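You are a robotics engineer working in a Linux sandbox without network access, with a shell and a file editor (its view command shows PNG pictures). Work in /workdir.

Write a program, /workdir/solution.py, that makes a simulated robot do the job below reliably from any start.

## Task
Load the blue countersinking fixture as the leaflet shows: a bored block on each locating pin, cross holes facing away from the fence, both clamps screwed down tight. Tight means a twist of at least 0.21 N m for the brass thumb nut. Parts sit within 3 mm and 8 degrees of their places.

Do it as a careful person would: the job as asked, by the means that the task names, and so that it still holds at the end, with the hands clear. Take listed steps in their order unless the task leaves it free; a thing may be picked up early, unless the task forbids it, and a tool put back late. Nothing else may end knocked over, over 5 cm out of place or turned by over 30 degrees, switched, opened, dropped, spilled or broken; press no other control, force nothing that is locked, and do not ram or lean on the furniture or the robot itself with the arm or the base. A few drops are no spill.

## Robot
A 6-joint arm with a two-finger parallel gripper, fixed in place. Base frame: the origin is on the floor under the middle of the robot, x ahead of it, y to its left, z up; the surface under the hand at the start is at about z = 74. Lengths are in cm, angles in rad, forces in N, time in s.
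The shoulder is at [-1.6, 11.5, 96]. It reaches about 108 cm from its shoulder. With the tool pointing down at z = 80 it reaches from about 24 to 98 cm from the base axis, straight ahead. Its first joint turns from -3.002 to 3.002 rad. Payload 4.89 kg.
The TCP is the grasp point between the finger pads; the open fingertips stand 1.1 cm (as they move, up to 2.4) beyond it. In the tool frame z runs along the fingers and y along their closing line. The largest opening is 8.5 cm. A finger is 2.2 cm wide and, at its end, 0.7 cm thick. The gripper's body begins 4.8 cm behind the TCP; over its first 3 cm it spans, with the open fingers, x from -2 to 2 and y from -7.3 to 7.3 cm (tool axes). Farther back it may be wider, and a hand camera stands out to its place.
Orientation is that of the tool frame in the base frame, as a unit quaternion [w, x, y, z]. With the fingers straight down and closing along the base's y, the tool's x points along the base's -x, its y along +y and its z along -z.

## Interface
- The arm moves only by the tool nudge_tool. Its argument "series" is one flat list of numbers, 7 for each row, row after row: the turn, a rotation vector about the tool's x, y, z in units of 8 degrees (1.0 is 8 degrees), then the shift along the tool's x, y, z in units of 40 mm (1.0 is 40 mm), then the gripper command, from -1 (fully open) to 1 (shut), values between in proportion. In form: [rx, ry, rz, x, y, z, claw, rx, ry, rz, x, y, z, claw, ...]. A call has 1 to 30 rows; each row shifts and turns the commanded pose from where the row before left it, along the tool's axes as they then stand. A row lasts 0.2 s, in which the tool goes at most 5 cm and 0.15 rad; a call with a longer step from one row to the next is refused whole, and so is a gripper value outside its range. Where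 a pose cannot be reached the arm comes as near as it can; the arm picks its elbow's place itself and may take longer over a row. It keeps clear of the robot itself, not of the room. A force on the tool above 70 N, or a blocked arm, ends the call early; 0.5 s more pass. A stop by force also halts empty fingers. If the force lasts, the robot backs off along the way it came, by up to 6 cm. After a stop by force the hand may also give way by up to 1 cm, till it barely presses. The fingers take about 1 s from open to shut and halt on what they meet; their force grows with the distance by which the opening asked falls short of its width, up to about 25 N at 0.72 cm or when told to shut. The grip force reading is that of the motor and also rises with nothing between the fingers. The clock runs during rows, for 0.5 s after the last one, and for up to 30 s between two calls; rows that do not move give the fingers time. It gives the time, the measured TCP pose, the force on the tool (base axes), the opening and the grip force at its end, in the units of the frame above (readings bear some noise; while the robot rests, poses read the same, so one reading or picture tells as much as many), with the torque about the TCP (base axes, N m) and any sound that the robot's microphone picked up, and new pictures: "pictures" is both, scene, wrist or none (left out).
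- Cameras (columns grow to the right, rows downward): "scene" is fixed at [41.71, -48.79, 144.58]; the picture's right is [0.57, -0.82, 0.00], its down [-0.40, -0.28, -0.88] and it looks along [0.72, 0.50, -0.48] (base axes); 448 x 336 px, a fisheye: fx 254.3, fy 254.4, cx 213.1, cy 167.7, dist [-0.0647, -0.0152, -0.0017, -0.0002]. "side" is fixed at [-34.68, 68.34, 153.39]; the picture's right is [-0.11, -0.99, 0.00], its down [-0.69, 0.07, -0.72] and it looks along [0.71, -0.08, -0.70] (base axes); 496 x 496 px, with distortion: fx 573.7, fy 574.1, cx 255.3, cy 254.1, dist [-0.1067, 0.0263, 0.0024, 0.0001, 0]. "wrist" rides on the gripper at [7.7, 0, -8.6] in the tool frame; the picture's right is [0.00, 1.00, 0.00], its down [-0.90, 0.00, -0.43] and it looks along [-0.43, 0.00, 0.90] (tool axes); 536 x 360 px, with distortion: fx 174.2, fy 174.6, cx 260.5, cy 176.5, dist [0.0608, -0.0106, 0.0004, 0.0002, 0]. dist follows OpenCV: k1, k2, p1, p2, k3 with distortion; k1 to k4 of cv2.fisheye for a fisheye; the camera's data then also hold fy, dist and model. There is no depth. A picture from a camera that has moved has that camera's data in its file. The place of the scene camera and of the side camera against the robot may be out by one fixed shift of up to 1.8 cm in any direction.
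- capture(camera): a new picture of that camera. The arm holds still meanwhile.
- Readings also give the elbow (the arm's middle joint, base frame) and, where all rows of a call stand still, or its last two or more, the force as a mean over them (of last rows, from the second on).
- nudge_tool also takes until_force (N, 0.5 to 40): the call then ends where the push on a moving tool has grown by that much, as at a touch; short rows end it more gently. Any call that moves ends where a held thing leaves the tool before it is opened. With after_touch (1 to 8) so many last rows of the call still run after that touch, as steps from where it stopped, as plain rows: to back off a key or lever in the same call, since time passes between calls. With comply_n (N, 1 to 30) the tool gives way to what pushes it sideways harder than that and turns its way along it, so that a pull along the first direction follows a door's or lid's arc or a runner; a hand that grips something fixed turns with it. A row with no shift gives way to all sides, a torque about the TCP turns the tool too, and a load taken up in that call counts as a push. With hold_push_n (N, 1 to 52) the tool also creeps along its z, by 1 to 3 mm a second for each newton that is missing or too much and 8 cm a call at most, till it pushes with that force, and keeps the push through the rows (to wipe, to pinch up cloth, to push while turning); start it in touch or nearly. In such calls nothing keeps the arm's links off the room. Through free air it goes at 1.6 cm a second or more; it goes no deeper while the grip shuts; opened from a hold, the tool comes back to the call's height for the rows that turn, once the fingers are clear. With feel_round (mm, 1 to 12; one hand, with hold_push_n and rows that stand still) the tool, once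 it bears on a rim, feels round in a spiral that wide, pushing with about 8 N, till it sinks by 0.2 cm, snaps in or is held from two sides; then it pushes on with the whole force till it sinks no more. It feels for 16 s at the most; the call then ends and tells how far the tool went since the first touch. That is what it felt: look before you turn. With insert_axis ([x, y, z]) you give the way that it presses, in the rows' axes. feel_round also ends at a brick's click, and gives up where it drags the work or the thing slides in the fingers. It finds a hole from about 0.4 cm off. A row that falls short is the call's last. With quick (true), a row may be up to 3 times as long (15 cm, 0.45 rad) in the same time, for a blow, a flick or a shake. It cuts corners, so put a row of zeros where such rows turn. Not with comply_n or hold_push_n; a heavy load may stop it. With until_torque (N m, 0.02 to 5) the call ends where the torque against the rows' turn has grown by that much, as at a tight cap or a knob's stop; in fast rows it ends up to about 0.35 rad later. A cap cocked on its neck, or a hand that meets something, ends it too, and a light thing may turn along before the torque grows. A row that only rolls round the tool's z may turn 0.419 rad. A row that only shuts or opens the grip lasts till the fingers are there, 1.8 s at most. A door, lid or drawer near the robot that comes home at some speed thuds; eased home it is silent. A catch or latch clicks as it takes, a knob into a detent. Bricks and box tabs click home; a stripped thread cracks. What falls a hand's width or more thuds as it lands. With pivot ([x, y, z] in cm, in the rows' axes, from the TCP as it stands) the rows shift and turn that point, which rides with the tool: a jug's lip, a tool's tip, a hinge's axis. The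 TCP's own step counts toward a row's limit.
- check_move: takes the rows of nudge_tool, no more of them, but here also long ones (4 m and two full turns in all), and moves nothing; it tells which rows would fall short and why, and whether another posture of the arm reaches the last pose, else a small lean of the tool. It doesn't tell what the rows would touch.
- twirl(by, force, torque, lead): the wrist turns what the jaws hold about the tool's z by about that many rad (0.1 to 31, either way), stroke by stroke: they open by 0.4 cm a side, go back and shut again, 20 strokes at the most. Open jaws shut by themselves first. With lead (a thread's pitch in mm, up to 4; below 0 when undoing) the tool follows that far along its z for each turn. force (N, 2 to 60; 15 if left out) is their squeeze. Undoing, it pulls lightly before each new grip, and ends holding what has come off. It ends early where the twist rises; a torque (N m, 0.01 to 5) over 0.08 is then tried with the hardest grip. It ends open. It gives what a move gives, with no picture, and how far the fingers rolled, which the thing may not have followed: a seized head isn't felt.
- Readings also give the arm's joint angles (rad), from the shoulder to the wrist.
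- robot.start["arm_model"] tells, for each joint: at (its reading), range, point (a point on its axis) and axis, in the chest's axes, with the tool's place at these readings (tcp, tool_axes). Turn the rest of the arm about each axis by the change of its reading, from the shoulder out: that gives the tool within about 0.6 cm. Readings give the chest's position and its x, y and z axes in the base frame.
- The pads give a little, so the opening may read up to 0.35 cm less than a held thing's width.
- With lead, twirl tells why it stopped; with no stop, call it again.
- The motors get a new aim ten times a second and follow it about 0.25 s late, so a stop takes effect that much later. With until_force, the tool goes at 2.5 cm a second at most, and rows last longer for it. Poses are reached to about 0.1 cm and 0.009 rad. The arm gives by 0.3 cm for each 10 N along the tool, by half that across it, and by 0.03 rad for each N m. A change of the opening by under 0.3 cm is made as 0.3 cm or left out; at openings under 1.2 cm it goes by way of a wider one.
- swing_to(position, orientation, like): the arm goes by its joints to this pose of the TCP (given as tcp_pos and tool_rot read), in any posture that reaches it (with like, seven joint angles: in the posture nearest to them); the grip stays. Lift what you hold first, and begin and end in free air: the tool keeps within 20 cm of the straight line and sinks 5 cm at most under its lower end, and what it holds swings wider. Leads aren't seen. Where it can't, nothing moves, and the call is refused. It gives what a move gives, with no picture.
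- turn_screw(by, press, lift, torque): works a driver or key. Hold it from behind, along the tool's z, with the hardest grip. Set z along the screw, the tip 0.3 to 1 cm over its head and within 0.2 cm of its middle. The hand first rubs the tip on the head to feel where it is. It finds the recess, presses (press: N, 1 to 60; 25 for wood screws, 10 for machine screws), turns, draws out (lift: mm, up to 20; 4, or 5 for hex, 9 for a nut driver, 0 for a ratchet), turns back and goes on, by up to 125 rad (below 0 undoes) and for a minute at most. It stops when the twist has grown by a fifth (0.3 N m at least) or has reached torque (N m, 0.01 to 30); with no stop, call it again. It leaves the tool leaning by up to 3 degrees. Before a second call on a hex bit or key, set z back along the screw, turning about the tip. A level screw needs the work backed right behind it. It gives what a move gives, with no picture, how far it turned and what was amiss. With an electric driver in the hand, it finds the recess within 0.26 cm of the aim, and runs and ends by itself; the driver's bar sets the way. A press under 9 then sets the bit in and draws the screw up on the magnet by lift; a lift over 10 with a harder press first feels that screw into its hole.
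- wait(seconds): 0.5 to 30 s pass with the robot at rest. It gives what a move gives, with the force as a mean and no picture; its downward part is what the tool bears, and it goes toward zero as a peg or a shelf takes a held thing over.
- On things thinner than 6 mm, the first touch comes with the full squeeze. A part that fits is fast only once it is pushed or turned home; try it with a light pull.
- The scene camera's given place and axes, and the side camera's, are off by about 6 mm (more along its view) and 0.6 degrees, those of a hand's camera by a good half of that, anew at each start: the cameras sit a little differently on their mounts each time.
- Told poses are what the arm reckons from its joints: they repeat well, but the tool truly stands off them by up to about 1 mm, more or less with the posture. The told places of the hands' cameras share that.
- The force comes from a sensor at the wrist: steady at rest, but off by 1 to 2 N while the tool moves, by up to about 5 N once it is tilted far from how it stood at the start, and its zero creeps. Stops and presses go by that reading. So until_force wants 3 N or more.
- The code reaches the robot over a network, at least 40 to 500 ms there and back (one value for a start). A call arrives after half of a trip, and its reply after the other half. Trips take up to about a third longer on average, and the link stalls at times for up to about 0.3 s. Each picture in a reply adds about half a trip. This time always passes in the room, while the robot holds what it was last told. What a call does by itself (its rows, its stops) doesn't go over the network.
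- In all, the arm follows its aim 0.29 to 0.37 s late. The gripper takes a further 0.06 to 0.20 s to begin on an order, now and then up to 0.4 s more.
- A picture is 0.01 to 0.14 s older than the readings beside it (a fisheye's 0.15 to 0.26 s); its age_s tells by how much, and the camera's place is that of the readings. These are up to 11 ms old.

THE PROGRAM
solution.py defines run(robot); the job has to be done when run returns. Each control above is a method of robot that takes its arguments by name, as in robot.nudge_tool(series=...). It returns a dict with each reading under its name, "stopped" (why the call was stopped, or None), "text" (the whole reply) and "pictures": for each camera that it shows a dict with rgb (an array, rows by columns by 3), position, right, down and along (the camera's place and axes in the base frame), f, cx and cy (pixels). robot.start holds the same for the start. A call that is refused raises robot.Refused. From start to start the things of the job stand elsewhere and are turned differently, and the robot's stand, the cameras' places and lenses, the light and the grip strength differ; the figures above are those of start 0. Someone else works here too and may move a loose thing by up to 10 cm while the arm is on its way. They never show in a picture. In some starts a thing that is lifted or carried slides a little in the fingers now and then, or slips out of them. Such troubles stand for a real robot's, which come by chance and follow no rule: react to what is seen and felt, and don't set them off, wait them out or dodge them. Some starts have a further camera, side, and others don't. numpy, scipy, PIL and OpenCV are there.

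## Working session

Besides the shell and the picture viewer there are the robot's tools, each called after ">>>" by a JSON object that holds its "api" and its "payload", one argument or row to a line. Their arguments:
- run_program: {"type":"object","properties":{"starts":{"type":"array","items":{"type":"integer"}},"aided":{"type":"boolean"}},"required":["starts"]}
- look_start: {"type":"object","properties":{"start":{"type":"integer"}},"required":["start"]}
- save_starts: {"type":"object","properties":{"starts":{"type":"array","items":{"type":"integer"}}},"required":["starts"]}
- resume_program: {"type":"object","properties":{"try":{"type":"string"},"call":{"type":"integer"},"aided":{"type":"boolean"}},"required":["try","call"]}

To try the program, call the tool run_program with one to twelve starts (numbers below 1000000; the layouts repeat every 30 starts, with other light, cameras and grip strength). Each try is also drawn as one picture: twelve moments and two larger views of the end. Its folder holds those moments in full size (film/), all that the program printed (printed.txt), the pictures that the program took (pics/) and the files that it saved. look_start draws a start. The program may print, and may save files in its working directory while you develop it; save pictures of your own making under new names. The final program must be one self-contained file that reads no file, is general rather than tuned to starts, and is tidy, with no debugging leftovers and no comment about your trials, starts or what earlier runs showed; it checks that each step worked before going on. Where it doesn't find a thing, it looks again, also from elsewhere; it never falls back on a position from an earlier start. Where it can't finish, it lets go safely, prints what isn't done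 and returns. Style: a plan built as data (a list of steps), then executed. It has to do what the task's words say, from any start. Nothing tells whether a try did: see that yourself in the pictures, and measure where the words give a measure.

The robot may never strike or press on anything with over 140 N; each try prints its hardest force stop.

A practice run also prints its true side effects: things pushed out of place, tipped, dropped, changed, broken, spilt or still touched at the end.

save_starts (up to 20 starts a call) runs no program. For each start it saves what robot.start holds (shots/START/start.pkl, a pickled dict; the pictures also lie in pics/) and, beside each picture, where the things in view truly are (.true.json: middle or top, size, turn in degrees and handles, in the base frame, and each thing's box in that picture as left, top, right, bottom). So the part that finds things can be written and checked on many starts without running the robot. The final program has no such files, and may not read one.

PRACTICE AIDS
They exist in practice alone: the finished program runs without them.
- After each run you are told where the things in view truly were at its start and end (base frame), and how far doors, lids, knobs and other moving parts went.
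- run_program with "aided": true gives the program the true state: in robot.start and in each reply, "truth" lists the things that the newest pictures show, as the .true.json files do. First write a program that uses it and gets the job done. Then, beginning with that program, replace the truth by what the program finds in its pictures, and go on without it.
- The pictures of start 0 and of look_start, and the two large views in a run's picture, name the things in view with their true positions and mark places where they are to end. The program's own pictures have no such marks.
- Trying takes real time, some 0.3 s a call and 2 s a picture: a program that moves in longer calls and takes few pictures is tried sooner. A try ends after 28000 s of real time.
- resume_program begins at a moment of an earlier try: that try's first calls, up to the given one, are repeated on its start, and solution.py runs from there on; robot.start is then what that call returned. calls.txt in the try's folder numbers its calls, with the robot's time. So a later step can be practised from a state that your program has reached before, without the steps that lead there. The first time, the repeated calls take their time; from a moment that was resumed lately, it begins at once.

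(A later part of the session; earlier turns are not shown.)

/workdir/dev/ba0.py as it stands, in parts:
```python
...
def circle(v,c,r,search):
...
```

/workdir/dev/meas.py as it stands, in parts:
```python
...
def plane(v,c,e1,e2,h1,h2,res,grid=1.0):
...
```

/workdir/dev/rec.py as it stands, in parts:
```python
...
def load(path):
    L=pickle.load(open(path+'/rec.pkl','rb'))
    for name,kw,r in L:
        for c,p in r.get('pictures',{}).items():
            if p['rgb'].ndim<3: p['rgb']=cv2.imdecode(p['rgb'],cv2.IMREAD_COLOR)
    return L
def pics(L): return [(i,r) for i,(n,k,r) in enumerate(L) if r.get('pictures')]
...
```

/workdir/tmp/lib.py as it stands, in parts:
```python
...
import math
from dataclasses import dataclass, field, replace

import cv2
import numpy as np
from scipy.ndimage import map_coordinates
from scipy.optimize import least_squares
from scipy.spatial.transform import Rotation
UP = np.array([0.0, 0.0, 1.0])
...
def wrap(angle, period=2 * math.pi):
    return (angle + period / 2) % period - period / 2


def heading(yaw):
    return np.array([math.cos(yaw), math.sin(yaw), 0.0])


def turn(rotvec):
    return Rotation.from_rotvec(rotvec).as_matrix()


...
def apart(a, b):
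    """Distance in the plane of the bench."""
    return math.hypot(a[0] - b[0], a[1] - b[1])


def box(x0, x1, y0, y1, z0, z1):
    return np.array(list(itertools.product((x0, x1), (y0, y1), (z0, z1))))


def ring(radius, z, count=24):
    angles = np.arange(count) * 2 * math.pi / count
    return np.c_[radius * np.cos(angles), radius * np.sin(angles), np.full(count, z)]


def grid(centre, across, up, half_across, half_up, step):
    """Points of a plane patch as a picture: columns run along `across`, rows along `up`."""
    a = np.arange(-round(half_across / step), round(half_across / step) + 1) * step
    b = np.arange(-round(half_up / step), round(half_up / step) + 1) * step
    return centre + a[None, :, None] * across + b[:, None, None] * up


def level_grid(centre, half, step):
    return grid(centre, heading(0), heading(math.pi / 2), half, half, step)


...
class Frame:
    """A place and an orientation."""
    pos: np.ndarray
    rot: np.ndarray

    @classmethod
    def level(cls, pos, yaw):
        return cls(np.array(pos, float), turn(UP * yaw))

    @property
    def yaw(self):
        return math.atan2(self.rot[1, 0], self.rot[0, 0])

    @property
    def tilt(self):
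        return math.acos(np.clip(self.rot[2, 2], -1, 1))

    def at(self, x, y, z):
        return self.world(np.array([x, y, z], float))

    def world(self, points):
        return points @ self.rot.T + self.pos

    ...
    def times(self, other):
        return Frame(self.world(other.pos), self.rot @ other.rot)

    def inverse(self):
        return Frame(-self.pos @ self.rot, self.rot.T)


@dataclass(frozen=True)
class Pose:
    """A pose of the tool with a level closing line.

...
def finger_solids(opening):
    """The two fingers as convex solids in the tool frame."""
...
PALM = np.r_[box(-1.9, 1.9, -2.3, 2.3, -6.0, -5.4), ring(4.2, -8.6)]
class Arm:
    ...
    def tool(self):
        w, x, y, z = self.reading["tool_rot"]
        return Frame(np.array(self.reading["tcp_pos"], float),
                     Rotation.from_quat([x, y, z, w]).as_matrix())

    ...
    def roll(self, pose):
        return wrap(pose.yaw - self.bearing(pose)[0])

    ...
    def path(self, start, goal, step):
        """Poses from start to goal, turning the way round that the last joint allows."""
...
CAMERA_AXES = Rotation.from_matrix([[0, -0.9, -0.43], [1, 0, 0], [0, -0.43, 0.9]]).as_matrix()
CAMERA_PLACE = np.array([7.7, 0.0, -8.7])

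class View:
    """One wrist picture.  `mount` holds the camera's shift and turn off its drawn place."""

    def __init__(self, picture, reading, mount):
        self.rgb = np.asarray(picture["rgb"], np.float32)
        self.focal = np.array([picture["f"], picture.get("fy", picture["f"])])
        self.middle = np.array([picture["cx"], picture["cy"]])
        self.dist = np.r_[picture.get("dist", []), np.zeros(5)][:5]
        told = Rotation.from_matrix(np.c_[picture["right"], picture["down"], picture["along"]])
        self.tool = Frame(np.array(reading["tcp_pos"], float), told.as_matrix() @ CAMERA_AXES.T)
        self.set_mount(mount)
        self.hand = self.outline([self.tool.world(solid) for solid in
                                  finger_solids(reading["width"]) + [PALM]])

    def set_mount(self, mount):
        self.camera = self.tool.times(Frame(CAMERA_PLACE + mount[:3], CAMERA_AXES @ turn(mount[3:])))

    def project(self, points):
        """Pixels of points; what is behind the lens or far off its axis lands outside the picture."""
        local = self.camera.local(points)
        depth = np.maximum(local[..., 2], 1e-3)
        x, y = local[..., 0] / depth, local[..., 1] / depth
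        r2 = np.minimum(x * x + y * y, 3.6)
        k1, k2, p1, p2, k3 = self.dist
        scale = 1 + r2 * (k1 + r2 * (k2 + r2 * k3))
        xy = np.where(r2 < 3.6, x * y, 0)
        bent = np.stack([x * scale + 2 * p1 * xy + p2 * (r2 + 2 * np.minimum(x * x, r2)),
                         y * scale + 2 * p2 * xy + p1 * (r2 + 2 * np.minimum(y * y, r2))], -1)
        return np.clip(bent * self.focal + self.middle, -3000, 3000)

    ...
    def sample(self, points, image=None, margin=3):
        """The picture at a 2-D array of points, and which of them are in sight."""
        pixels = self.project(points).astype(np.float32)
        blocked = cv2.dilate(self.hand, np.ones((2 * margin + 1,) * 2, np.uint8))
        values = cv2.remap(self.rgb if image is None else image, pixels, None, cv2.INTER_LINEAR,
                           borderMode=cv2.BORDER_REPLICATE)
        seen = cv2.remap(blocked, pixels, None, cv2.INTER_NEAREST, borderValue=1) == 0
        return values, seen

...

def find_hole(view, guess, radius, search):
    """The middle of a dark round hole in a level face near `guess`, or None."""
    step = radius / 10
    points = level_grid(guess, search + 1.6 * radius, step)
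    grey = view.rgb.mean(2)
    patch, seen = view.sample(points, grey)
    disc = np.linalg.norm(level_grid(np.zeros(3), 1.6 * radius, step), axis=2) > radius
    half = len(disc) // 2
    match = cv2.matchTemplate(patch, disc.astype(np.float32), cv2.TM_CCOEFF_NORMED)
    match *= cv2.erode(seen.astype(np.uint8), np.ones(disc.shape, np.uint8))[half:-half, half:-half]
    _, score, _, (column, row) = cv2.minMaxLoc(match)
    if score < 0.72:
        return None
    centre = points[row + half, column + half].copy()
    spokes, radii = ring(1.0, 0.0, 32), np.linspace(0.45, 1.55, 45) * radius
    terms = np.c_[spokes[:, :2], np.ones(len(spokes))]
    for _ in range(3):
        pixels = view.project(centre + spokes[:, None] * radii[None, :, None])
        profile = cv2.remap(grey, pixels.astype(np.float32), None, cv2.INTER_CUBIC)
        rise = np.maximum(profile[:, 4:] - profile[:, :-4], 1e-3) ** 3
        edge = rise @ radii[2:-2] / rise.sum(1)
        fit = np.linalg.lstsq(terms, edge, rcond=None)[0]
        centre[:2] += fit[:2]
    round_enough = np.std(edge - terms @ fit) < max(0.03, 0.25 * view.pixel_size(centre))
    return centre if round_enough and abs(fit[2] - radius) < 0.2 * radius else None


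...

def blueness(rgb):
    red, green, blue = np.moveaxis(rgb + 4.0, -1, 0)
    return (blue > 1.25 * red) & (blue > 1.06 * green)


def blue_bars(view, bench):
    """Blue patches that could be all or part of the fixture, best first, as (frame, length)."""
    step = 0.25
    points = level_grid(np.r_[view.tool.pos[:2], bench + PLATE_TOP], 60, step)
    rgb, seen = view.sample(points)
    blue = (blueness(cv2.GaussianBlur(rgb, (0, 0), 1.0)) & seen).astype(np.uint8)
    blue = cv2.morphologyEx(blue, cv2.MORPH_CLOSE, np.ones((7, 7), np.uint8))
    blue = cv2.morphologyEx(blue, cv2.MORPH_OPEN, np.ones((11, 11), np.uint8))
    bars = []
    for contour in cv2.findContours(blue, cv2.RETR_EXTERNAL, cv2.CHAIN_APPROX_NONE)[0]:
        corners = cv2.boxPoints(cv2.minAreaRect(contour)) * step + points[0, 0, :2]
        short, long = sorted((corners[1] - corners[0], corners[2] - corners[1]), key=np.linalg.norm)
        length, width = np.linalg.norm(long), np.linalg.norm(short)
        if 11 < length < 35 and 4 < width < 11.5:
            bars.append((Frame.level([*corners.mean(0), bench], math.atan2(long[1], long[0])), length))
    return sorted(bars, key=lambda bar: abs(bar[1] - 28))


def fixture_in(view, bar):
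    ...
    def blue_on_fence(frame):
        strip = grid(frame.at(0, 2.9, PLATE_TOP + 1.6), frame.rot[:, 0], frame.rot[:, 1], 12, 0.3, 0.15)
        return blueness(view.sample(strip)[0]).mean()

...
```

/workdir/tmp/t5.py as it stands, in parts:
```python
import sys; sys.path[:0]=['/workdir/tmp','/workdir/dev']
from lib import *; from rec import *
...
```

View /workdir/tmp/m.png

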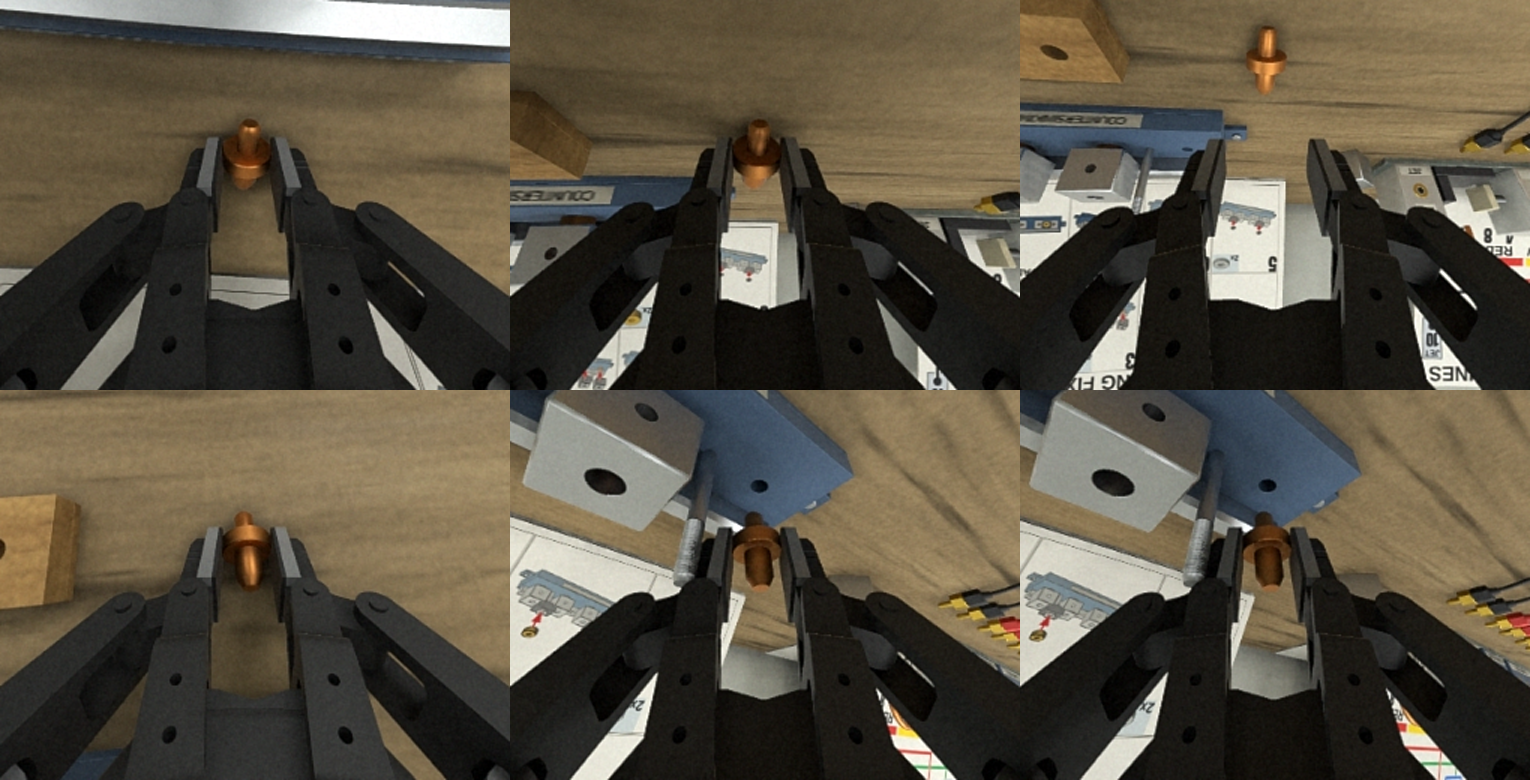

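```bash
cd /workdir; cat > dev/data.py <<'E'
"""recorded collection runs as (start, fixture, views, truth)"""
import sys,glob,re,pickle; sys.path[:0]=['/workdir/tmp','/workdir/dev']
from lib import *; from rec import *
np.set_printoptions(precision=2,suppress=True,linewidth=170)
NAMES={'locating pin':'pin','bored steel block':'block','bridge clamp':'clamp','thick washer':'washer','brass thumb nut':'nut','locating pin stand':'stand','fixture leaflet':'leaflet'}
def runs(pat='runs/00[78]*'):
    for d in sorted(glob.glob('/workdir/'+pat)):
        t=open(d+'/printed.txt').read()
        m=re.search(r'fixture \[(.*?)\] (\S+) mount \[(.*?)\] \[(.*?)\]',t)
        if not m: continue
        f=Frame.level(np.array(m[1].split(),float),math.radians(float(m[2])))
        mount=np.r_[np.array(m[3].split(),float),np.radians(np.array(m[4].split(),float))]
        R=[r for i,r in pics(load(d))]
        V=[View(r['pictures']['wrist'],r,mount) for r in R]
        T={}
        for r in R[-24:]:
            for x in r.get('truth') or []:
                if x['name'] in NAMES: T[x['name'],tuple(x['centre'])]=dict(x,kind=NAMES[x['name']])
        yield d.split('start')[-1],f,V,list(T.values()),R
E
cat > tmp/t6.py <<'E'
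import sys; sys.path.insert(0,'/workdir/dev')
from data import *
import collections
S=collections.defaultdict(list)
for s,f,V,T,R in runs():
    W=[]
    for v in V[-24:]:
        m=cv2.erode(v.hand,np.ones((21,21),np.uint8))>0
        h=v.rgb[m].mean(0)
        l=np.log(cv2.GaussianBlur(v.rgb,(0,0),0.7)+3); c=np.dstack([l[...,0]-l[...,1],l[...,2]-l[...,1],l[...,1]])
        hc=np.log(h[[0,2]]/h[1]); d=c[...,:2]-hc
        wood=(v.hand==0)&(np.abs(d[...,0]-0.17)<0.1)&(np.abs(d[...,1]+0.3)<0.15)
        w=np.median(c[wood],0); W.append(np.r_[w,hc]); c=(c-w).astype(np.float32)
        S['wood'].append(c[wood][::200])
        for t in T:
            k=t['kind']; p=np.array(t['centre'])
            if k=='leaflet' or apart(p,v.camera.pos)>25: continue
            fr=Frame.level([p[0],p[1],74],math.radians(t['yaw']))
            if t['tilt']>20: continue
            pts={'pin':np.r_[ring(0.8,2.3,8),ring(0.2,3.5,4)],'block':ring(1.4,3.6,8),'clamp':ring(1.0,2.0,8),'washer':ring(0.86,0.5,8),'nut':ring(1.0,1.7,8),'stand':np.array([[x,y,2] for x in(-7.5,-4,0,4,7.5) for y in(-1.5,1.5)])}[k]
            val,seen=v.sample(fr.world(pts)[None],c); S[k].append(val[seen])
    W=np.array(W); print(s,'wood',W.mean(0),W.std(0))
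import matplotlib; matplotlib.use('Agg'); import matplotlib.pyplot as plt
fig,ax=plt.subplots(1,2,figsize=(16,7))
for k,v in S.items():
    v=np.concatenate(v); print(k,len(v),np.percentile(v,[2,50,98],axis=0).T.round(2).tolist()); v=v[::max(1,len(v)//1500)]
    ax[0].plot(v[:,0],v[:,1],'.',ms=2,label=k); ax[1].plot(v[:,2],v[:,1],'.',ms=2)
ax[0].legend(markerscale=6); ax[0].grid(); ax[1].grid(); plt.tight_layout(); plt.savefig('tmp/m.png',dpi=80)
E
python3 tmp/t6.py 2>&1 | tail -24
```

```text
0 wood [ 0.15 -0.32  4.7   0.   -0.1 ] [0.   0.01 0.06 0.02 0.02]
23 wood [ 0.09 -0.31  4.54 -0.06 -0.1 ] [0.   0.01 0.07 0.02 0.02]
9 wood [ 0.16 -0.37  4.58  0.02 -0.16] [0.   0.01 0.07 0.02 0.02]
11 wood [ 0.19 -0.36  4.76  0.06 -0.14] [0.   0.01 0.06 0.02 0.02]
19 wood [ 0.11 -0.28  4.72 -0.04 -0.04] [0.   0.01 0.07 0.02 0.01]
2 wood [ 0.15 -0.34  4.64  0.01 -0.12] [0.   0.   0.04 0.02 0.02]
26 wood [ 0.17 -0.34  4.38  0.03 -0.13] [0.   0.01 0.05 0.03 0.02]
27 wood [ 0.13 -0.27  4.56 -0.02 -0.02] [0.   0.01 0.05 0.02 0.01]
29 wood [ 0.16 -0.32  4.6   0.01 -0.09] [0.   0.01 0.05 0.02 0.01]
3 wood [ 0.11 -0.29  4.75 -0.04 -0.05] [0.   0.01 0.04 0.02 0.02]
4 wood [ 0.15 -0.35  4.65  0.   -0.14] [0.   0.01 0.06 0.02 0.02]
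5 wood [ 0.16 -0.38  4.7   0.02 -0.16] [0.   0.01 0.05 0.02 0.02]
8 wood [ 0.15 -0.3   4.81  0.01 -0.08] [0.   0.   0.06 0.02 0.01]
Traceback (most recent call last):
  File "/workdir/tmp/t6.py", line 23, in <module>
    import matplotlib; matplotlib.use('Agg'); import matplotlib.pyplot as plt
    ^^^^^^^^^^^^^^^^^
ModuleNotFoundError: No module named 'matplotlib'
```

```bash
cd /workdir; python3 - <<'E'
s=open('tmp/t6.py').read()
s=s[:s.index('import matplotlib')].replace("; print(s,'wood',W.mean(0),W.std(0))","")+'''
im=np.full((600,1300,3),255,np.uint8)
col=dict(wood=(0,90,140),pin=(0,0,255),block=(200,0,0),clamp=(0,0,0),washer=(200,200,0),nut=(0,200,220),stand=(200,0,200))
for k,v in S.items():
    v=np.concatenate(v); print(k,len(v),np.percentile(v,[2,50,98],axis=0).T.astype(float).round(2).tolist()); v=v[::max(1,len(v)//2500)]
    for a in v:
        cv2.circle(im,(int(250+a[0]*400),int(180-a[1]*280)),1,col[k],-1); cv2.circle(im,(int(1020+a[2]*200),int(180-a[1]*280)),1,col[k],-1)
cv2.imwrite('tmp/m.png',im)
'''
open('tmp/t6.py','w').write(s)
E
python3 tmp/t6.py 2>&1 | tail -24
```

```text
wood 116513 [[-0.03, -0.0, 0.09], [-0.15, 0.0, 0.05], [-0.48, -0.0, 0.21]]
pin 4253 [[0.2, 0.34, 0.5], [-0.75, -0.41, -0.22], [-0.66, -0.27, 0.37]]
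block 3406 [[-0.19, -0.17, -0.15], [0.27, 0.3, 0.34], [0.17, 0.48, 0.89]]
clamp 1350 [[-0.22, -0.18, -0.16], [0.31, 0.35, 0.38], [-0.81, -0.5, -0.18]]
washer 1597 [[-0.19, -0.17, -0.14], [0.24, 0.29, 0.34], [0.02, 0.45, 0.84]]
stand 1289 [[0.06, 0.1, 0.12], [-0.21, -0.16, -0.11], [-0.09, 0.09, 0.25]]
nut 1468 [[-0.07, 0.03, 0.05], [-0.75, -0.65, -0.33], [0.0, 0.31, 0.76]]
```

View /workdir/tmp/m.png

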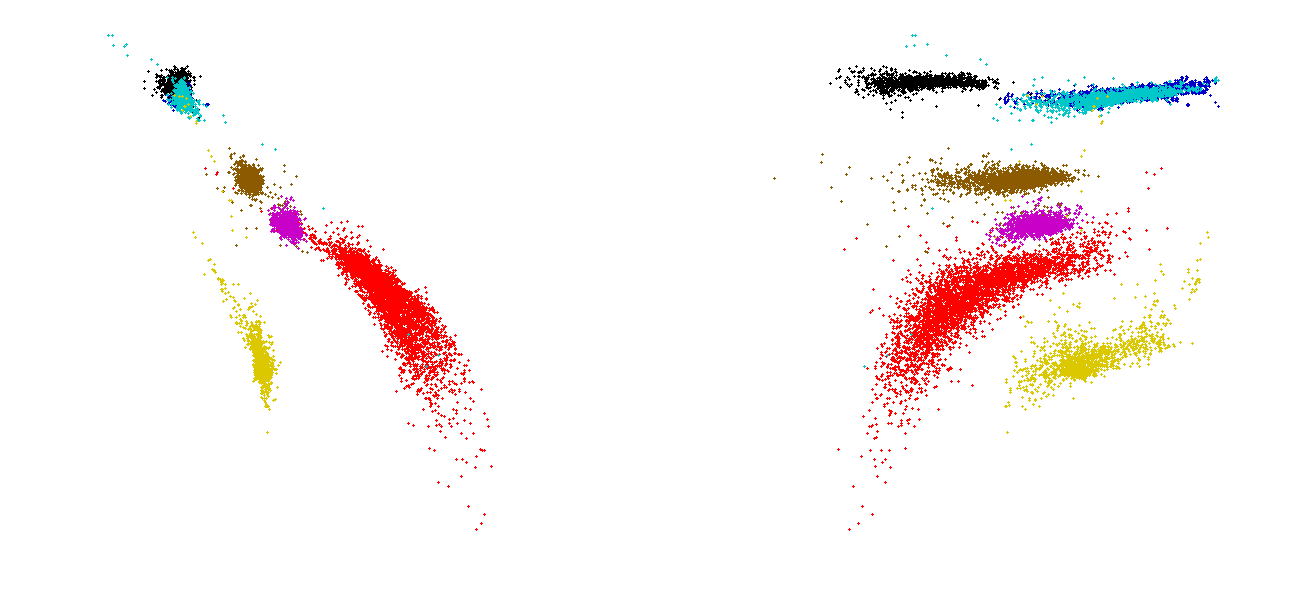

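```bash
cd /workdir; python3 - <<'E'
s=open('src/10_head.py').read()
s=s.replace("from dataclasses import dataclass, field, replace\n","from dataclasses import dataclass, replace\nfrom functools import cached_property, lru_cache\n")
s=s.replace("from scipy.ndimage import map_coordinates\n","")
s=s.replace('''def grid(centre''','''def lathe(*profile):
    """A round solid from (radius, z) pairs."""
    return np.concatenate([ring(radius, z) for radius, z in profile])


def disc(radius):
    """A round mask; the radius is in cells."""
    rows, columns = np.ogrid[-int(radius):int(radius) + 1, -int(radius):int(radius) + 1]
    return (np.hypot(rows, columns) <= radius + 0.3).astype(np.uint8)


def paint(mask, pixels, value=1):
    """Fill the convex hull of some pixels."""
    hull = cv2.convexHull(np.round(pixels * 8).astype(np.int32))
    cv2.fillConvexPoly(mask, hull, value, shift=3)


def grid(centre''')
s=s.replace('''    def inverse(self):
        return Frame(-self.pos @ self.rot, self.rot.T)
''','''    def inverse(self):
        return Frame(-self.pos @ self.rot, self.rot.T)

    def moved(self, step):
        """Shifted by step[:3] and turned about its own origin by step[3:]."""
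        return Frame(self.pos + step[:3], turn(step[3:]) @ self.rot)
''')
s=s.replace('''    @property
    def frame(self):
        rot = turn(UP * self.yaw) @ turn([0, -self.lean, 0]) @ np.diag([-1.0, 1.0, -1.0])
        return Frame(self.pos, rot)
''','''    @cached_property
    def frame(self):
        ahead, sin, cos = heading(self.yaw), math.sin(self.lean), math.cos(self.lean)
        axes = -cos * ahead - sin * UP, heading(self.yaw + math.pi / 2), sin * ahead - cos * UP
        return Frame(self.pos, np.array(axes).T)
''')
open('src/10_head.py','w').write(s)

s=open('src/30_camera.py').read()
a=s.index("class View:"); b=s.index("def find_hole")
s=s[:a]+'''# Colours as log(red / green), log(blue / green) and log(green), each less that of the bench's wood.
WOOD_FROM_GREY = np.array([0.145, -0.22, 1.2])
STAINS = {
    "wood": ((-0.06, -0.08, -1.2), (0.05, 0.10, 0.5)),
    "green": ((-0.90, -0.10, -2.0), (-0.28, 0.32, 0.5)),
    "blue": ((-1.20, 0.42, -2.0), (-0.26, 1.40, 1.0)),
    "beech": ((0.05, -0.30, -0.9), (0.17, -0.06, 0.5)),
    "copper": ((0.17, -1.60, -2.0), (0.90, -0.08, 1.0)),
    "brass": ((-0.15, -1.60, -1.2), (0.16, -0.28, 1.0)),
    "steel": ((-0.27, 0.15, -0.15), (-0.08, 0.44, 1.5)),
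    "black": ((-0.30, 0.15, -2.0), (-0.08, 0.55, -0.1)),
}


class View:
    """One wrist picture.  `mount` holds the camera's shift and turn off its drawn place."""

    def __init__(self, reading, mount):
        picture = reading["pictures"]["wrist"]
        self.rgb = np.asarray(picture["rgb"], np.float32)
        self.focal = np.array([picture["f"], picture.get("fy", picture["f"])])
        self.middle = np.array([picture["cx"], picture["cy"]])
        self.dist = np.r_[picture.get("dist", []), np.zeros(5)][:5]
        told = Rotation.from_matrix(np.c_[picture["right"], picture["down"], picture["along"]])
        self.tool = Frame(np.array(reading["tcp_pos"], float), told.as_matrix() @ CAMERA_AXES.T)
        self.opening = reading["width"]
        self.set_mount(mount)
        self.stains = self.sort_colours()

    def set_mount(self, mount):
        self.camera = self.tool.times(Frame(CAMERA_PLACE + mount[:3], CAMERA_AXES @ turn(mount[3:])))
        hand = [self.tool.world(solid) for solid in finger_solids(self.opening) + [PALM]]
        self.hand = cv2.dilate(self.outline(hand), disc(2))

    def sort_colours(self):
        """A mask for each stain.  The grey hand, then the wood itself, set the white balance."""
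        red, green, blue = cv2.split(np.log(cv2.GaussianBlur(self.rgb, (0, 0), 0.7) + 3))
        tint = cv2.merge([red - green, blue - green, green])
        wood = np.median(tint[cv2.erode(self.hand, disc(12)) > 0], axis=0) + WOOD_FROM_GREY
        for spread in (0.1, 0.06):
            near = (np.abs(tint - wood)[..., :2].max(2) < spread) & (self.hand == 0)
            if near.sum() > 4000:
                wood = np.median(tint[near], axis=0)
        tint -= wood
        return {name: cv2.inRange(tint, *bounds) for name, bounds in STAINS.items()}

    def project(self, points):
        """Pixels of points; what is behind the lens or far off its axis lands outside the picture."""
        local = self.camera.local(points)
        depth = np.maximum(local[..., 2], 1e-3)
        x, y = local[..., 0] / depth, local[..., 1] / depth
        r2 = np.minimum(x * x + y * y, 3.6)
        k1, k2, p1, p2, k3 = self.dist
        scale = 1 + r2 * (k1 + r2 * (k2 + r2 * k3))
        xy = np.where(r2 < 3.6, x * y, 0)
        bent = np.stack([x * scale + 2 * p1 * xy + p2 * (r2 + 2 * np.minimum(x * x, r2)),
                         y * scale + 2 * p2 * xy + p1 * (r2 + 2 * np.minimum(y * y, r2))], -1)
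        return np.clip(bent * self.focal + self.middle, -3000, 3000).astype(np.float32)

    def onto_level(self, points, z):
        """Where the lines of sight through some points meet a level plane."""
        sight = points - self.camera.pos
        return self.camera.pos + sight * ((z - self.camera.pos[2]) / sight[:, 2:])

    def outline(self, solids):
        """Mask of the pixels that convex solids cover."""
        mask = np.zeros(self.rgb.shape[:2], np.uint8)
        for solid in solids:
            ahead = solid[self.camera.local(solid)[:, 2] > 0.3]
            if len(ahead) >= 3:
                paint(mask, self.project(ahead))
        return mask

    def sample(self, points, image, hidden=0):
        """An image of this view at a 2-D array of points, and which of them are in sight."""
        pixels = self.project(points)
        values = cv2.remap(image, pixels, None, cv2.INTER_LINEAR, borderMode=cv2.BORDER_REPLICATE)
        seen = cv2.remap(self.hand | hidden, pixels, None, cv2.INTER_NEAREST, borderValue=1) == 0
        return values, seen

    def share(self, stain, points, hidden=0):
        """How much of a stain there is at the points, from 0 to 1, and which are in sight."""
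        values, seen = self.sample(points, self.stains[stain], hidden)
        return values * seen / np.float32(255), seen

    def pixel_size(self, point):
        return np.linalg.norm(point - self.camera.pos) / self.focal[0]


'''+s[b:]
s=s.replace("pixels.astype(np.float32), None, cv2.INTER_CUBIC","pixels, None, cv2.INTER_CUBIC")
s=s.replace('''    disc = np.linalg.norm(level_grid(np.zeros(3), 1.6 * radius, step), axis=2) > radius
    half = len(disc) // 2
    match = cv2.matchTemplate(patch, disc.astype(np.float32), cv2.TM_CCOEFF_NORMED)
    match *= cv2.erode(seen.astype(np.uint8), np.ones(disc.shape, np.uint8))[half:-half, half:-half]
''','''    hole, half = np.pad(disc(9.7), 7), 16
    match = cv2.matchTemplate(patch, 1 - hole.astype(np.float32), cv2.TM_CCOEFF_NORMED)
    match *= cv2.erode(seen.astype(np.uint8), np.ones_like(hole))[half:-half, half:-half]
''')
a=s.index("def blueness"); b=s.index("def blue_bars")
s=s[:a]+s[b:]
s=s.replace('''    rgb, seen = view.sample(points)
    blue = (blueness(cv2.GaussianBlur(rgb, (0, 0), 1.0)) & seen).astype(np.uint8)
''','''    blue = (view.share("blue", points)[0] > 0.5).astype(np.uint8)
''')
s=s.replace("return blueness(view.sample(strip)[0]).mean()",'return view.share("blue", strip)[0].mean()')
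s=s.replace("return np.clip(bent * self.focal + self.middle, -3000, 3000).astype(np.float32)","return np.clip(bent * self.focal + self.middle, -3000, 3000)")
s=s.replace("        pixels = self.project(points)\n        values","        pixels = self.project(points).astype(np.float32)\n        values")
s=s.replace("profile = cv2.remap(grey, pixels, None","profile = cv2.remap(grey, pixels.astype(np.float32), None")
s=s.replace('''        self.set_mount(mount)
        self.stains''','''        self.set_mount(mount)
        self.mask_hand()
        self.stains''')
s=s.replace('''turn(mount[3:])))
        hand = [''','''turn(mount[3:])))

    def mask_hand(self):
        hand = [''')
open('src/30_camera.py','w').write(s)
s=open('dev/data.py').read().replace("View(r['pictures']['wrist'],r,mount)","View(r,mount)")
open('dev/data.py','w').write(s)
E
cat > src/40_parts.py <<'E'

# --------------------------------------------------------------------------- parts

def tilted(degrees):
    """The direction in a part that points up when its axis is tilted that far toward its x."""
    return np.array([-math.sin(math.radians(degrees)), 0.0, math.cos(math.radians(degrees))])


@dataclass(frozen=True, eq=False)
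class Kind:
    """A sort of part.  Its frame lies in the middle of its widest piece, with z along its axis."""
    name: str
    count: int
    stain: str
    solids: tuple          # convex pieces, from the bottom up
    rests: tuple           # ways to lie, each as the direction that points up; the first is upright
    symmetry: float = 0.0  # the least turn about z that leaves its shape as it was; 0 if round
    bore: float = 0.0
    mirror: bool = False   # its sides mirror the bench, so only the top shows its stain
    tips: float = 0.0      # how low on the upright part the fingertips go
    max_lean: float = 0.0  # of the hand that grips the upright part

    @cached_property
    def points(self):
        return np.concatenate(self.solids)

    @cached_property
    def radius(self):
        return np.hypot(*self.points[:, :2].T).max()

    def height_at(self, rest):
        return -(self.points @ rest).min()

    def lying(self, rest, spot, yaw):
        """The frame of a part that rests on a spot."""
        axis = np.cross(rest, UP) if abs(rest[2]) < 0.99 else heading(math.pi / 2)
        rot = turn(UP * yaw) @ turn(axis / np.linalg.norm(axis) * math.acos(rest[2]))
        return Frame(spot + UP * self.height_at(rest), rot)


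PIN = Kind("locating pin", 4, "copper",
           (lathe((0.36, -1.9), (0.475, -1.6), (0.475, -0.4)), lathe((1.2, -0.4), (1.2, 0.4)),
            lathe((0.625, 0.4), (0.625, 1.5), (0.3, 2.1))),
           (UP, tilted(63), tilted(90), tilted(114)), tips=0.52, max_lean=0.55)
BLOCK = Kind("bored block", 4, "steel", (box(-2.1, 2.1, -2.1, 2.1, -1.8, 1.8),),
             (UP, tilted(90)), symmetry=math.pi / 2, bore=0.63, mirror=True, tips=0.0, max_lean=0.66)
CLAMP = Kind("clamp", 2, "black",
             (np.r_[box(-1.0, 1.0, -1.5, 1.5, -1.4, -1.4), box(-1.25, 1.25, -1.5, 1.5, -0.6, -0.6)],
              box(-2.2, 2.2, -1.5, 1.5, -0.6, 0.6)),
             (UP, heading(math.pi / 2), tilted(90), -UP), symmetry=math.pi, bore=0.45,
             tips=-0.42, max_lean=0.55)
WASHER = Kind("washer", 2, "steel", (lathe((1.25, -0.25), (1.25, 0.25)),), (UP,),
              bore=0.47, mirror=True, tips=-0.13, max_lean=0.33)
NUT = Kind("thumb nut", 2, "brass", (lathe((1.0, -1.1), (1.0, -0.6)), lathe((1.5, -0.6), (1.5, 0.6))),
           (UP, tilted(90), -UP), bore=0.43, tips=-0.55, max_lean=0.44)
STAND = Kind("pin stand", 1, "beech", (box(-8.4, 8.4, -2.4, 2.4, -1.0, 1.0),), (UP,), symmetry=math.pi)


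@dataclass(eq=False)
class Part:
    kind: Kind
    frame: Frame
    match: float = 1.0

    @property
    def pos(self):
        return self.frame.pos

    @property
    def solids(self):
        return [self.frame.world(solid) for solid in self.kind.solids]

    def top_face(self, solid):
        """The corners of a piece's level top, if it has one."""
        heights = solid @ self.frame.rot[2]
        top = solid[heights > heights.max() - 0.45]
        flat = np.abs(self.frame.rot[2]).max() > 0.99 and (self.kind.symmetry or self.stands)
        return top if flat else None

    @property
    def stands(self):
        return abs(self.frame.rot[2, 2]) > 0.9

    @property
    def bore_rim(self):
        """The upper rim of the hole through the part, if that looks up."""
        if self.kind.bore and self.stands:
            ends = self.kind.points[:, 2]
            return ring(self.kind.bore, ends.max() if self.frame.rot[2, 2] > 0 else ends.min())
        return None


def screened(view, things, point):
    """Mask of what stands between the camera and a point."""
    reach = apart(point, view.camera.pos)
    return view.outline([solid for thing in things for solid in thing.solids
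                         if solid[:, 2].max() > point[2]
                         and np.hypot(*(solid - view.camera.pos)[:, :2].T).min() < reach - 0.5])


def candidates(kind, views, centre, half):
    """Spots on the level of `centre` where the views agree on a patch of the kind's stain."""
    step = 0.25
    points = level_grid(centre + UP * (kind.height_at(UP) + kind.solids[-1][0, 2] * (kind is PIN)
                                       + kind.points[:, 2].max() * (kind is not PIN) - 0.2), half, step)
    total, weights = 0, 1e-9
    for view in views:
        share, seen = view.share(kind.stain, points)
        weight = seen / np.linalg.norm(points - view.camera.pos, axis=2) ** 4
        total, weights = total + share * weight * 1e6, weights + weight * 1e6
    stain = (total / weights).astype(np.float32)
    inner, outer = disc(0.9 * kind.radius / step), disc((kind.radius + 1.2) / step)
    response = (1.6 * cv2.filter2D(stain, -1, inner / inner.sum())
                - 1.6 * cv2.filter2D(stain, -1, outer / outer.sum()))
    peaks = (response > 0.16) & (response >= cv2.dilate(response, inner))
    return [np.r_[spot[:2], centre[2]] for spot in points[peaks][np.argsort(-response[peaks])]]


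def match_shape(kind, spot, views, others, frames=None, search=1.2):
    """The lie of a part near a spot that best explains its stain in the views, or None."""
    step = 0.1 if kind.radius < 4 else 0.3
    slack, half = round(search / step), np.linalg.norm(kind.points, axis=1).max() + 1.6
    level = spot + UP * kind.height_at(UP)
    points = level_grid(level, half + slack * step, step)
    patches = [(view, *view.share(kind.stain, points, screened(view, others, level))) for view in views]
    if frames is None:
        frames = [kind.lying(rest, spot, yaw) for rest in kind.rests for yaw in np.arange(
            0, (kind.symmetry if abs(rest[2]) > 0.99 else 2 * math.pi) or 0.1, math.pi / 18)]

    def drawn(part, view, whole=False):
        def pixels(solid):
            return (view.onto_level(part.frame.world(solid), level[2]) - points[0, 0])[:, :2] / step - slack

        mask = np.zeros((len(points) - 2 * slack,) * 2, np.float32)
        for solid in kind.solids:
            paint(mask, pixels(part.top_face(solid) if kind.mirror and not whole else solid))
        if kind.mirror and not whole and part.stands:
            paint(mask, pixels(part.bore_rim), 0)
        return mask

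    trials = []
    for frame in frames:
        part = Part(kind, frame)
        gain = sum(cv2.matchTemplate(2 * share - seen, drawn(part, view), cv2.TM_CCORR)
                   for view, share, seen in patches)
        _, best, _, corner = cv2.minMaxLoc(gain)
        trials.append((best * (1.03 if frame.tilt < 0.1 else 1), corner, part))
    _, (column, row), part = max(trials, key=lambda trial: trial[0])
    found = expected = stray = in_sight = 0
    for view, share, seen in patches:
        mask, whole = drawn(part, view), drawn(part, view, whole=True)
        window = np.s_[row:row + len(mask), column:column + len(mask)]
        fringe = cv2.dilate(whole, disc(0.7 / step)) - cv2.dilate(whole, disc(0.15 / step))
        found += (share[window] * mask).sum()
        expected += (seen[window] * mask).sum()
        stray += (share[window] * fringe).sum()
        in_sight = max(in_sight, (seen[window] * mask).sum() / mask.sum())
    if in_sight < 0.45:
        return None
    shift = np.array([column - slack, row - slack, 0, 0, 0, 0]) * step
    return Part(kind, part.frame.moved(shift), found / (expected + stray))


def visible_edges(part, view, hidden):
    """Points along the edges that a view shows, in the part's frame, and their normals in the picture."""
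    eye = part.frame.local(view.camera.pos)
    shapes = [(solid, solid) for solid in part.kind.solids]
    shapes += [(part.top_face(solid), solid) for solid in part.kind.solids]
    shapes.append((part.bore_rim, None))
    edges, normals = [], []
    for shape, owner in shapes:
        if shape is None:
            continue
        cover = [] if owner is None else [
            part.frame.world(solid) for solid in part.kind.solids if solid is not owner
            and (solid[:, 2].mean() - owner[:, 2].mean()) * (eye[2] - owner[:, 2].mean()) > 0]
        covered = view.hand | hidden | view.outline(cover)
        pixels = view.project(part.frame.world(shape)).astype(np.float32)
        hull = cv2.convexHull(pixels, returnPoints=False)[:, 0]
        for a, b in zip(hull, np.roll(hull, 1)):
            along = pixels[b] - pixels[a]
            count = math.ceil(np.linalg.norm(along) / 2)
            for share in (np.arange(count) + 0.5) / max(count, 1):
                point = shape[a] + share * (shape[b] - shape[a])
                column, row = np.round(pixels[a] + share * along).astype(int)
                if 3 < row < covered.shape[0] - 4 and 3 < column < covered.shape[1] - 4 \
                        and not covered[row, column]:
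                    edges.append(point)
                    normals.append(np.array([along[1], -along[0]]) / np.linalg.norm(along))
    return np.reshape(edges, (-1, 3)), np.reshape(normals, (-1, 2))


def fit_edges(part, views, others, freedoms, reaches=(2.5, 1.5, 1.2)):
    """Move a part until its edges lie on those of the pictures.

    Each row of `freedoms` is a likely step of the part (shift and turn).  Returns the part
    with the share of its edges that were found.
    """
    start, amounts = part.frame, np.zeros(len(freedoms))
    hidden = [screened(view, others, part.pos) for view in views]
    found = 0.0
    for reach in reaches:
        part = replace(part, frame=start.moved(amounts @ freedoms))
        offsets = np.arange(-reach - 0.5, reach + 0.51, 0.125)
        rows, misses, weights = [], [], []
        for view, mask in zip(views, hidden):
            edges, normals = visible_edges(part, view, mask)
            if len(edges) == 0:
                continue
            pixels = view.project(part.frame.world(edges))
            line = (pixels[:, None] + normals[:, None] * offsets[:, None]).astype(np.float32)
            profile = cv2.remap(np.sqrt(view.rgb), line, None, cv2.INTER_CUBIC)
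            rise = np.linalg.norm(profile[:, 8:] - profile[:, :-8], axis=2)
            peak = rise.argmax(1)
            misses.append(offsets[4:-4][peak])
            weights.append(np.clip(rise.max(1) - 0.4, 0, 1) * (peak > 0) * (peak < rise.shape[1] - 1))
            rows.append(np.array([((view.project(part.frame.moved(0.05 * step).world(edges)) - pixels)
                                   * normals).sum(1) / 0.05 for step in freedoms]).T)
        if not rows:
            break
        rows, misses, weights = map(np.concatenate, (rows, misses, weights))
        change = np.zeros(len(freedoms))
        for _ in range(6):
            trust = weights / (1 + ((misses - rows @ change) / 0.5) ** 2)
            change = np.linalg.solve(rows.T * trust @ rows + np.eye(len(freedoms)),
                                     rows.T * trust @ misses - amounts)
        amounts += change
        found = np.mean((weights > 0.1) & (np.abs(misses - rows @ change) < 0.7))
    return replace(part, frame=start.moved(amounts @ freedoms)), found


ON_A_LEVEL = np.diag([0.5, 0.5, 0, 0, 0, 0.2])[[0, 1, 5]]


def best_views(views, point, count=3):
    """The nearest views that have a point well in sight."""
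    patch = level_grid(point, 1.5, 1.5)
    clear = [view for view in views if view.share("wood", patch)[1].mean() > 0.6]
    return sorted(clear, key=lambda view: view.pixel_size(point))[:count]


def locate(kind, spot, views, others):
    """A part of this kind that rests near a spot, or None."""
    views = best_views(views, spot + UP * kind.height_at(UP))
    part = match_shape(kind, spot, views, others) if views else None
    if part is None or part.match < 0.45:
        return None
    part, part.edges = fit_edges(part, views, others, ON_A_LEVEL)
    return part
E
python3 - <<'E'
s=open('/workdir/src/40_parts.py').read()
s=s.replace("    part, part.edges = fit_edges(part, views, others, ON_A_LEVEL)\n","    part, edges = fit_edges(part, views, others, ON_A_LEVEL)\n    part.edges = edges\n")
open('/workdir/src/40_parts.py','w').write(s)
E
cat src/*.py > tmp/lib.py; cat > tmp/t7.py <<'E'
import sys,time; sys.path.insert(0,'/workdir/dev')
from data import *
import collections
K=dict(pin=PIN,block=BLOCK,clamp=CLAMP,washer=WASHER,nut=NUT,stand=STAND)
FIX=Kind("fixture",1,"blue",(box(-14,14,-4,4,0,2.2),box(-14,14,2.25,3.45,2.2,4),box(-15.8,15.8,-1.2,1.2,0,0.8)),(UP,))
E=collections.defaultdict(list); FP=collections.defaultdict(list)
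for s,f,V,T,R in runs():
    V=V[-24:-18]; t0=time.time(); fx=[Part(FIX,f)]
    for k,kind in K.items():
        got=[]
        for c in candidates(kind,V,f.pos,45):
            q=f.local(c)
            if abs(q[0])>42 or not -28<q[1]<28 or any(apart(c,g.pos)<kind.radius for g in got): continue
            p=locate(kind,c,V,fx)
            if p and not any(apart(p.pos,g.pos)<kind.radius for g in got): got.append(p)
        for t in T:
            if t['kind']!=k: continue
            p=min(got,key=lambda g:apart(g.pos,t['centre']),default=None)
            if p is None or apart(p.pos,t['centre'])>1: print(s,'MISS',k,f.local(np.array(t['centre']))); continue
            got.remove(p); tilt=math.degrees(p.frame.tilt)
            dy=math.degrees(wrap(p.frame.yaw-math.radians(t['yaw']),kind.symmetry)) if kind.symmetry else 0
            E[k].append((apart(p.pos,t['centre']),abs(dy),p.match,p.edges))
            if abs(tilt-t['tilt'])>5: print(s,'TILT',k,tilt,t['tilt'],round(p.match,2))
        for g in got: FP[k].append((s,f.local(g.pos)[:2].round().tolist(),round(float(g.match),2),round(float(g.edges),2)))
print(time.time()-t0)
for k in K: e=np.array(E[k]); print(k,len(e),'med',np.median(e,0),'max',e.max(0)[:2],'min',e.min(0)[2:],'FP',len(FP[k]),sorted(FP[k],key=lambda x:-x[2])[:6])
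E
python3 tmp/t7.py 2>&1 | tail -40
```

```text
11 TILT clamp 89.99999999999999 0 0.81
3 TILT clamp 89.99999999999999 0 0.81
4 TILT nut 180.0 0 0.57
7.162996530532837
pin 52 med [0.07 0.   0.89 0.73] max [0.19 0.  ] min [0.75 0.56] FP 0 []
block 52 med [0.08 0.43 0.95 0.69] max [0.17 2.93] min [0.82 0.43] FP 163 [('8', [-37.0, 10.0], 0.82, 0.12), ('27', [-36.0, 10.0], 0.78, 0.17), ('5', [-36.0, 10.0], 0.78, 0.14), ('9', [-36.0, 10.0], 0.77, 0.2), ('3', [-36.0, 10.0], 0.76, 0.17), ('19', [-36.0, 9.0], 0.75, 0.12)]
clamp 26 med [0.08 0.31 0.81 0.81] max [ 0.49 12.3 ] min [0.73 0.21] FP 11 [('11', [-34.0, 11.0], 0.71, 0.21), ('23', [-35.0, 10.0], 0.69, 0.18), ('29', [-34.0, 10.0], 0.68, 0.28), ('3', [-35.0, 10.0], 0.66, 0.19), ('8', [-34.0, 9.0], 0.65, 0.13), ('2', [-35.0, 9.0], 0.62, 0.16)]
washer 26 med [0.08 0.   0.95 0.8 ] max [0.16 0.  ] min [0.7  0.67] FP 321 [('4', [-32.0, -20.0], 0.67, 0.18), ('19', [-31.0, -11.0], 0.61, 0.25), ('2', [-1.0, -25.0], 0.61, 0.12), ('2', [12.0, -20.0], 0.61, 0.26), ('23', [-27.0, -17.0], 0.6, 0.2), ('23', [-27.0, -15.0], 0.6, 0.2)]
nut 26 med [0.07 0.   0.86 0.79] max [0.17 0.  ] min [0.57 0.37] FP 0 []
stand 13 med [0.07 0.1  0.82 0.87] max [0.14 0.5 ] min [0.8  0.54] FP 0 []
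```

```bash
cd /workdir; python3 - <<'E'
s=open('src/40_parts.py').read()
a=s.index("def match_shape"); b=s.index("def visible_edges")
s=s[:a]+'''def match_shape(kind, frames, views, others, search=1.2):
    """Of some frames, each free to shift on its level, the one that best explains the stain.

    The part's `match` tells how well it does; None if the part would be mostly out of sight.
    """
    step = 0.1 if kind.radius < 4 else 0.3
    slack, half = round(search / step), np.linalg.norm(kind.points, axis=1).max() + 1.6
    level = frames[0].pos
    points = level_grid(level, half + slack * step, step)
    patches = [(view, *view.share(kind.stain, points, screened(view, others, level))) for view in views]

    def drawn(part, view, whole=False):
        def pixels(solid):
            return (view.onto_level(part.frame.world(solid), level[2]) - points[0, 0])[:, :2] / step - slack

        mask = np.zeros((len(points) - 2 * slack,) * 2, np.float32)
        for solid in kind.solids:
            top = part.top_face(solid) if kind.mirror and not whole else None
            paint(mask, pixels(solid if top is None else top))
        if kind.mirror and not whole and part.stands:
            paint(mask, pixels(part.bore_rim), 0)
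        return mask

    trials = []
    for frame in frames:
        part = Part(kind, frame)
        gain = sum(cv2.matchTemplate(2 * share - seen, drawn(part, view), cv2.TM_CCORR)
                   for view, share, seen in patches)
        trials.append((*cv2.minMaxLoc(gain)[1::2], part))
    _, (column, row), part = max(trials, key=lambda trial: trial[0])
    found = expected = stray = in_sight = 0
    for view, share, seen in patches:
        mask, whole = drawn(part, view), drawn(part, view, whole=True)
        window = np.s_[row:row + len(mask), column:column + len(mask)]
        fringe = cv2.dilate(whole, disc(0.7 / step)) - cv2.dilate(whole, disc(0.15 / step))
        found += (share[window] * mask).sum()
        expected += (seen[window] * mask).sum()
        stray += (share[window] * fringe).sum()
        in_sight = max(in_sight, (seen[window] * mask).sum() / mask.sum())
    if in_sight < 0.45:
        return None
    shift = np.array([column - slack, row - slack, 0, 0, 0, 0]) * step
    return Part(kind, part.frame.moved(shift), found / (expected + stray))


'''+s[b:]
a=s.index("def locate")
s=s[:a]+'''def locate(kind, spot, views, others):
    """The part of this kind that rests near a spot, or None."""
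    views = best_views(views, spot + UP * kind.height_at(UP))
    fits = []
    for rest in kind.rests if views else ():
        span = kind.symmetry if abs(rest[2]) > 0.99 else 2 * math.pi if not kind.symmetry else math.pi
        frames = [kind.lying(rest, spot, yaw) for yaw in np.arange(0, span or 0.1, math.pi / 18)]
        part = match_shape(kind, frames, views, others)
        if part and part.match > 0.5:
            part, edges = fit_edges(part, views, others, ON_A_LEVEL)
            fits.append(replace(part, match=part.match * edges))
    part = max(fits, key=lambda fit: fit.match + 0.08 * (fit.frame.tilt < 0.1), default=None)
    return part if part and part.match > 0.25 else None


def cross_hole_evidence(block, view, others):
    """For each side of a block, how dark a spot its middle has; NaN where it is not seen well."""
    evidence = np.full(4, np.nan)
    hidden = screened(view, others, block.pos)
    spot = np.pad(disc(3.2), 6).astype(np.float32)
    around = (disc(9) - np.pad(disc(6), 3)).astype(np.float32)
    for side in range(4):
        normal = block.frame.rot @ heading(side * math.pi / 2)
        middle = block.pos + 2.1 * normal
        sight = view.camera.pos - middle
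        if 0.7 * (sight @ normal) / np.linalg.norm(sight) > 1.5 * view.pixel_size(middle):
            face = grid(middle, np.cross(UP, normal), UP, 0.96, 0.96, 0.08)
            grey, seen = view.sample(face, view.rgb.mean(2), hidden)
            if seen.all():
                means = [cv2.matchTemplate(grey, part / part.sum(), cv2.TM_CCORR) for part in (spot, around)]
                evidence[side] = (1 - means[0] / means[1]).max()
    return evidence
'''
open('src/40_parts.py','w').write(s)
s=open('tmp/t7.py').read()
s=s.replace("p.match,p.edges","p.match,p.match").replace(",round(float(g.edges),2)","")
s=s.replace('''            if abs(tilt''','''            v=min(VA[-18:],key=lambda v:apart(v.tool.pos,p.pos)); p2=locate(kind,np.r_[p.pos[:2],f.pos[2]],[v],fx) if k!='stand' else p
            if p2 is None: print(s,'close none',k,f.local(p.pos),apart(v.tool.pos,p.pos))
            else:
                C[k].append((apart(p.pos,p2.pos),p2.match))
                if abs(p2.frame.tilt-p.frame.tilt)>0.1: print(s,'close tilt',k,math.degrees(p2.frame.tilt),t['tilt'],p2.match)
            if k=='block':
                true=round(wrap(math.radians(t['yaw']-90)-p.frame.yaw)/(math.pi/2))%4
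                ev=np.array([cross_hole_evidence(p,v,fx+[Part(K[u['kind']],Frame.level(u['centre'],math.radians(u['yaw']))) for u in T if u is not t and u['kind']!='leaflet']) for v in VA[-24:]])
                H[0]+=list(ev[:,true]); H[1]+=list(np.delete(ev,true,1).ravel()); H[2].append(np.isfinite(ev[:6,true]).any() or np.isfinite(ev[:6]).any(0).sum()==3)
            if abs(tilt''').replace("V=V[-24:-18]","VA=V; V=V[-24:-18]").replace("E=collections","C=collections.defaultdict(list); H=[[],[],[]]; E=collections")
s+='''
for k in K: c=np.array(C[k]); print(k,'close',np.percentile(c[:,0],[50,90,100]),np.percentile(c[:,1],[0,10,50]))
print('hole',np.nanpercentile(H[0],[0,1,5,50]),np.isfinite(H[0]).sum(),'blank',np.nanpercentile(H[1],[50,95,99,100]),np.mean(H[2]))
'''
open('tmp/t7.py','w').write(s)
E
cat src/*.py > tmp/lib.py; python3 tmp/t7.py 2>&1 | tail -50
```

```text
26 close tilt pin 89.99999999999999 114 0.45329172586657335
27 close tilt pin 63.0 114 0.496919584274292
3 close tilt pin 89.99999999999999 114 0.629917206943676
7.223539590835571
pin 52 med [0.07 0.   0.65 0.65] max [0.19 0.  ] min [0.43 0.43] FP 0 []
block 52 med [0.08 0.43 0.66 0.66] max [0.17 2.93] min [0.41 0.41] FP 1 [('5', [-10.0, 2.0], 0.26)]
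clamp 26 med [0.07 0.29 0.65 0.65] max [0.16 1.79] min [0.48 0.48] FP 0 []
washer 26 med [0.08 0.   0.75 0.75] max [0.16 0.  ] min [0.52 0.52] FP 0 []
nut 26 med [0.07 0.   0.7  0.7 ] max [0.17 0.  ] min [0.46 0.46] FP 0 []
stand 13 med [0.07 0.1  0.71 0.71] max [0.14 0.5 ] min [0.43 0.43] FP 0 []
pin close [0.05 0.09 0.3 ] [0.45 0.63 0.7 ]
block close [0.05 0.12 0.17] [0.53 0.55 0.66]
clamp close [0.04 0.08 0.1 ] [0.6  0.63 0.72]
washer close [0.03 0.05 0.1 ] [0.79 0.8  0.84]
nut close [0.05 0.09 0.12] [0.69 0.79 0.84]
stand close [0. 0. 0.] [0.43 0.6  0.71]
hole [0.02 0.09 0.12 0.5 ] 117 blank [0.01 0.04 0.06 0.19] 0.34615384615384615
```

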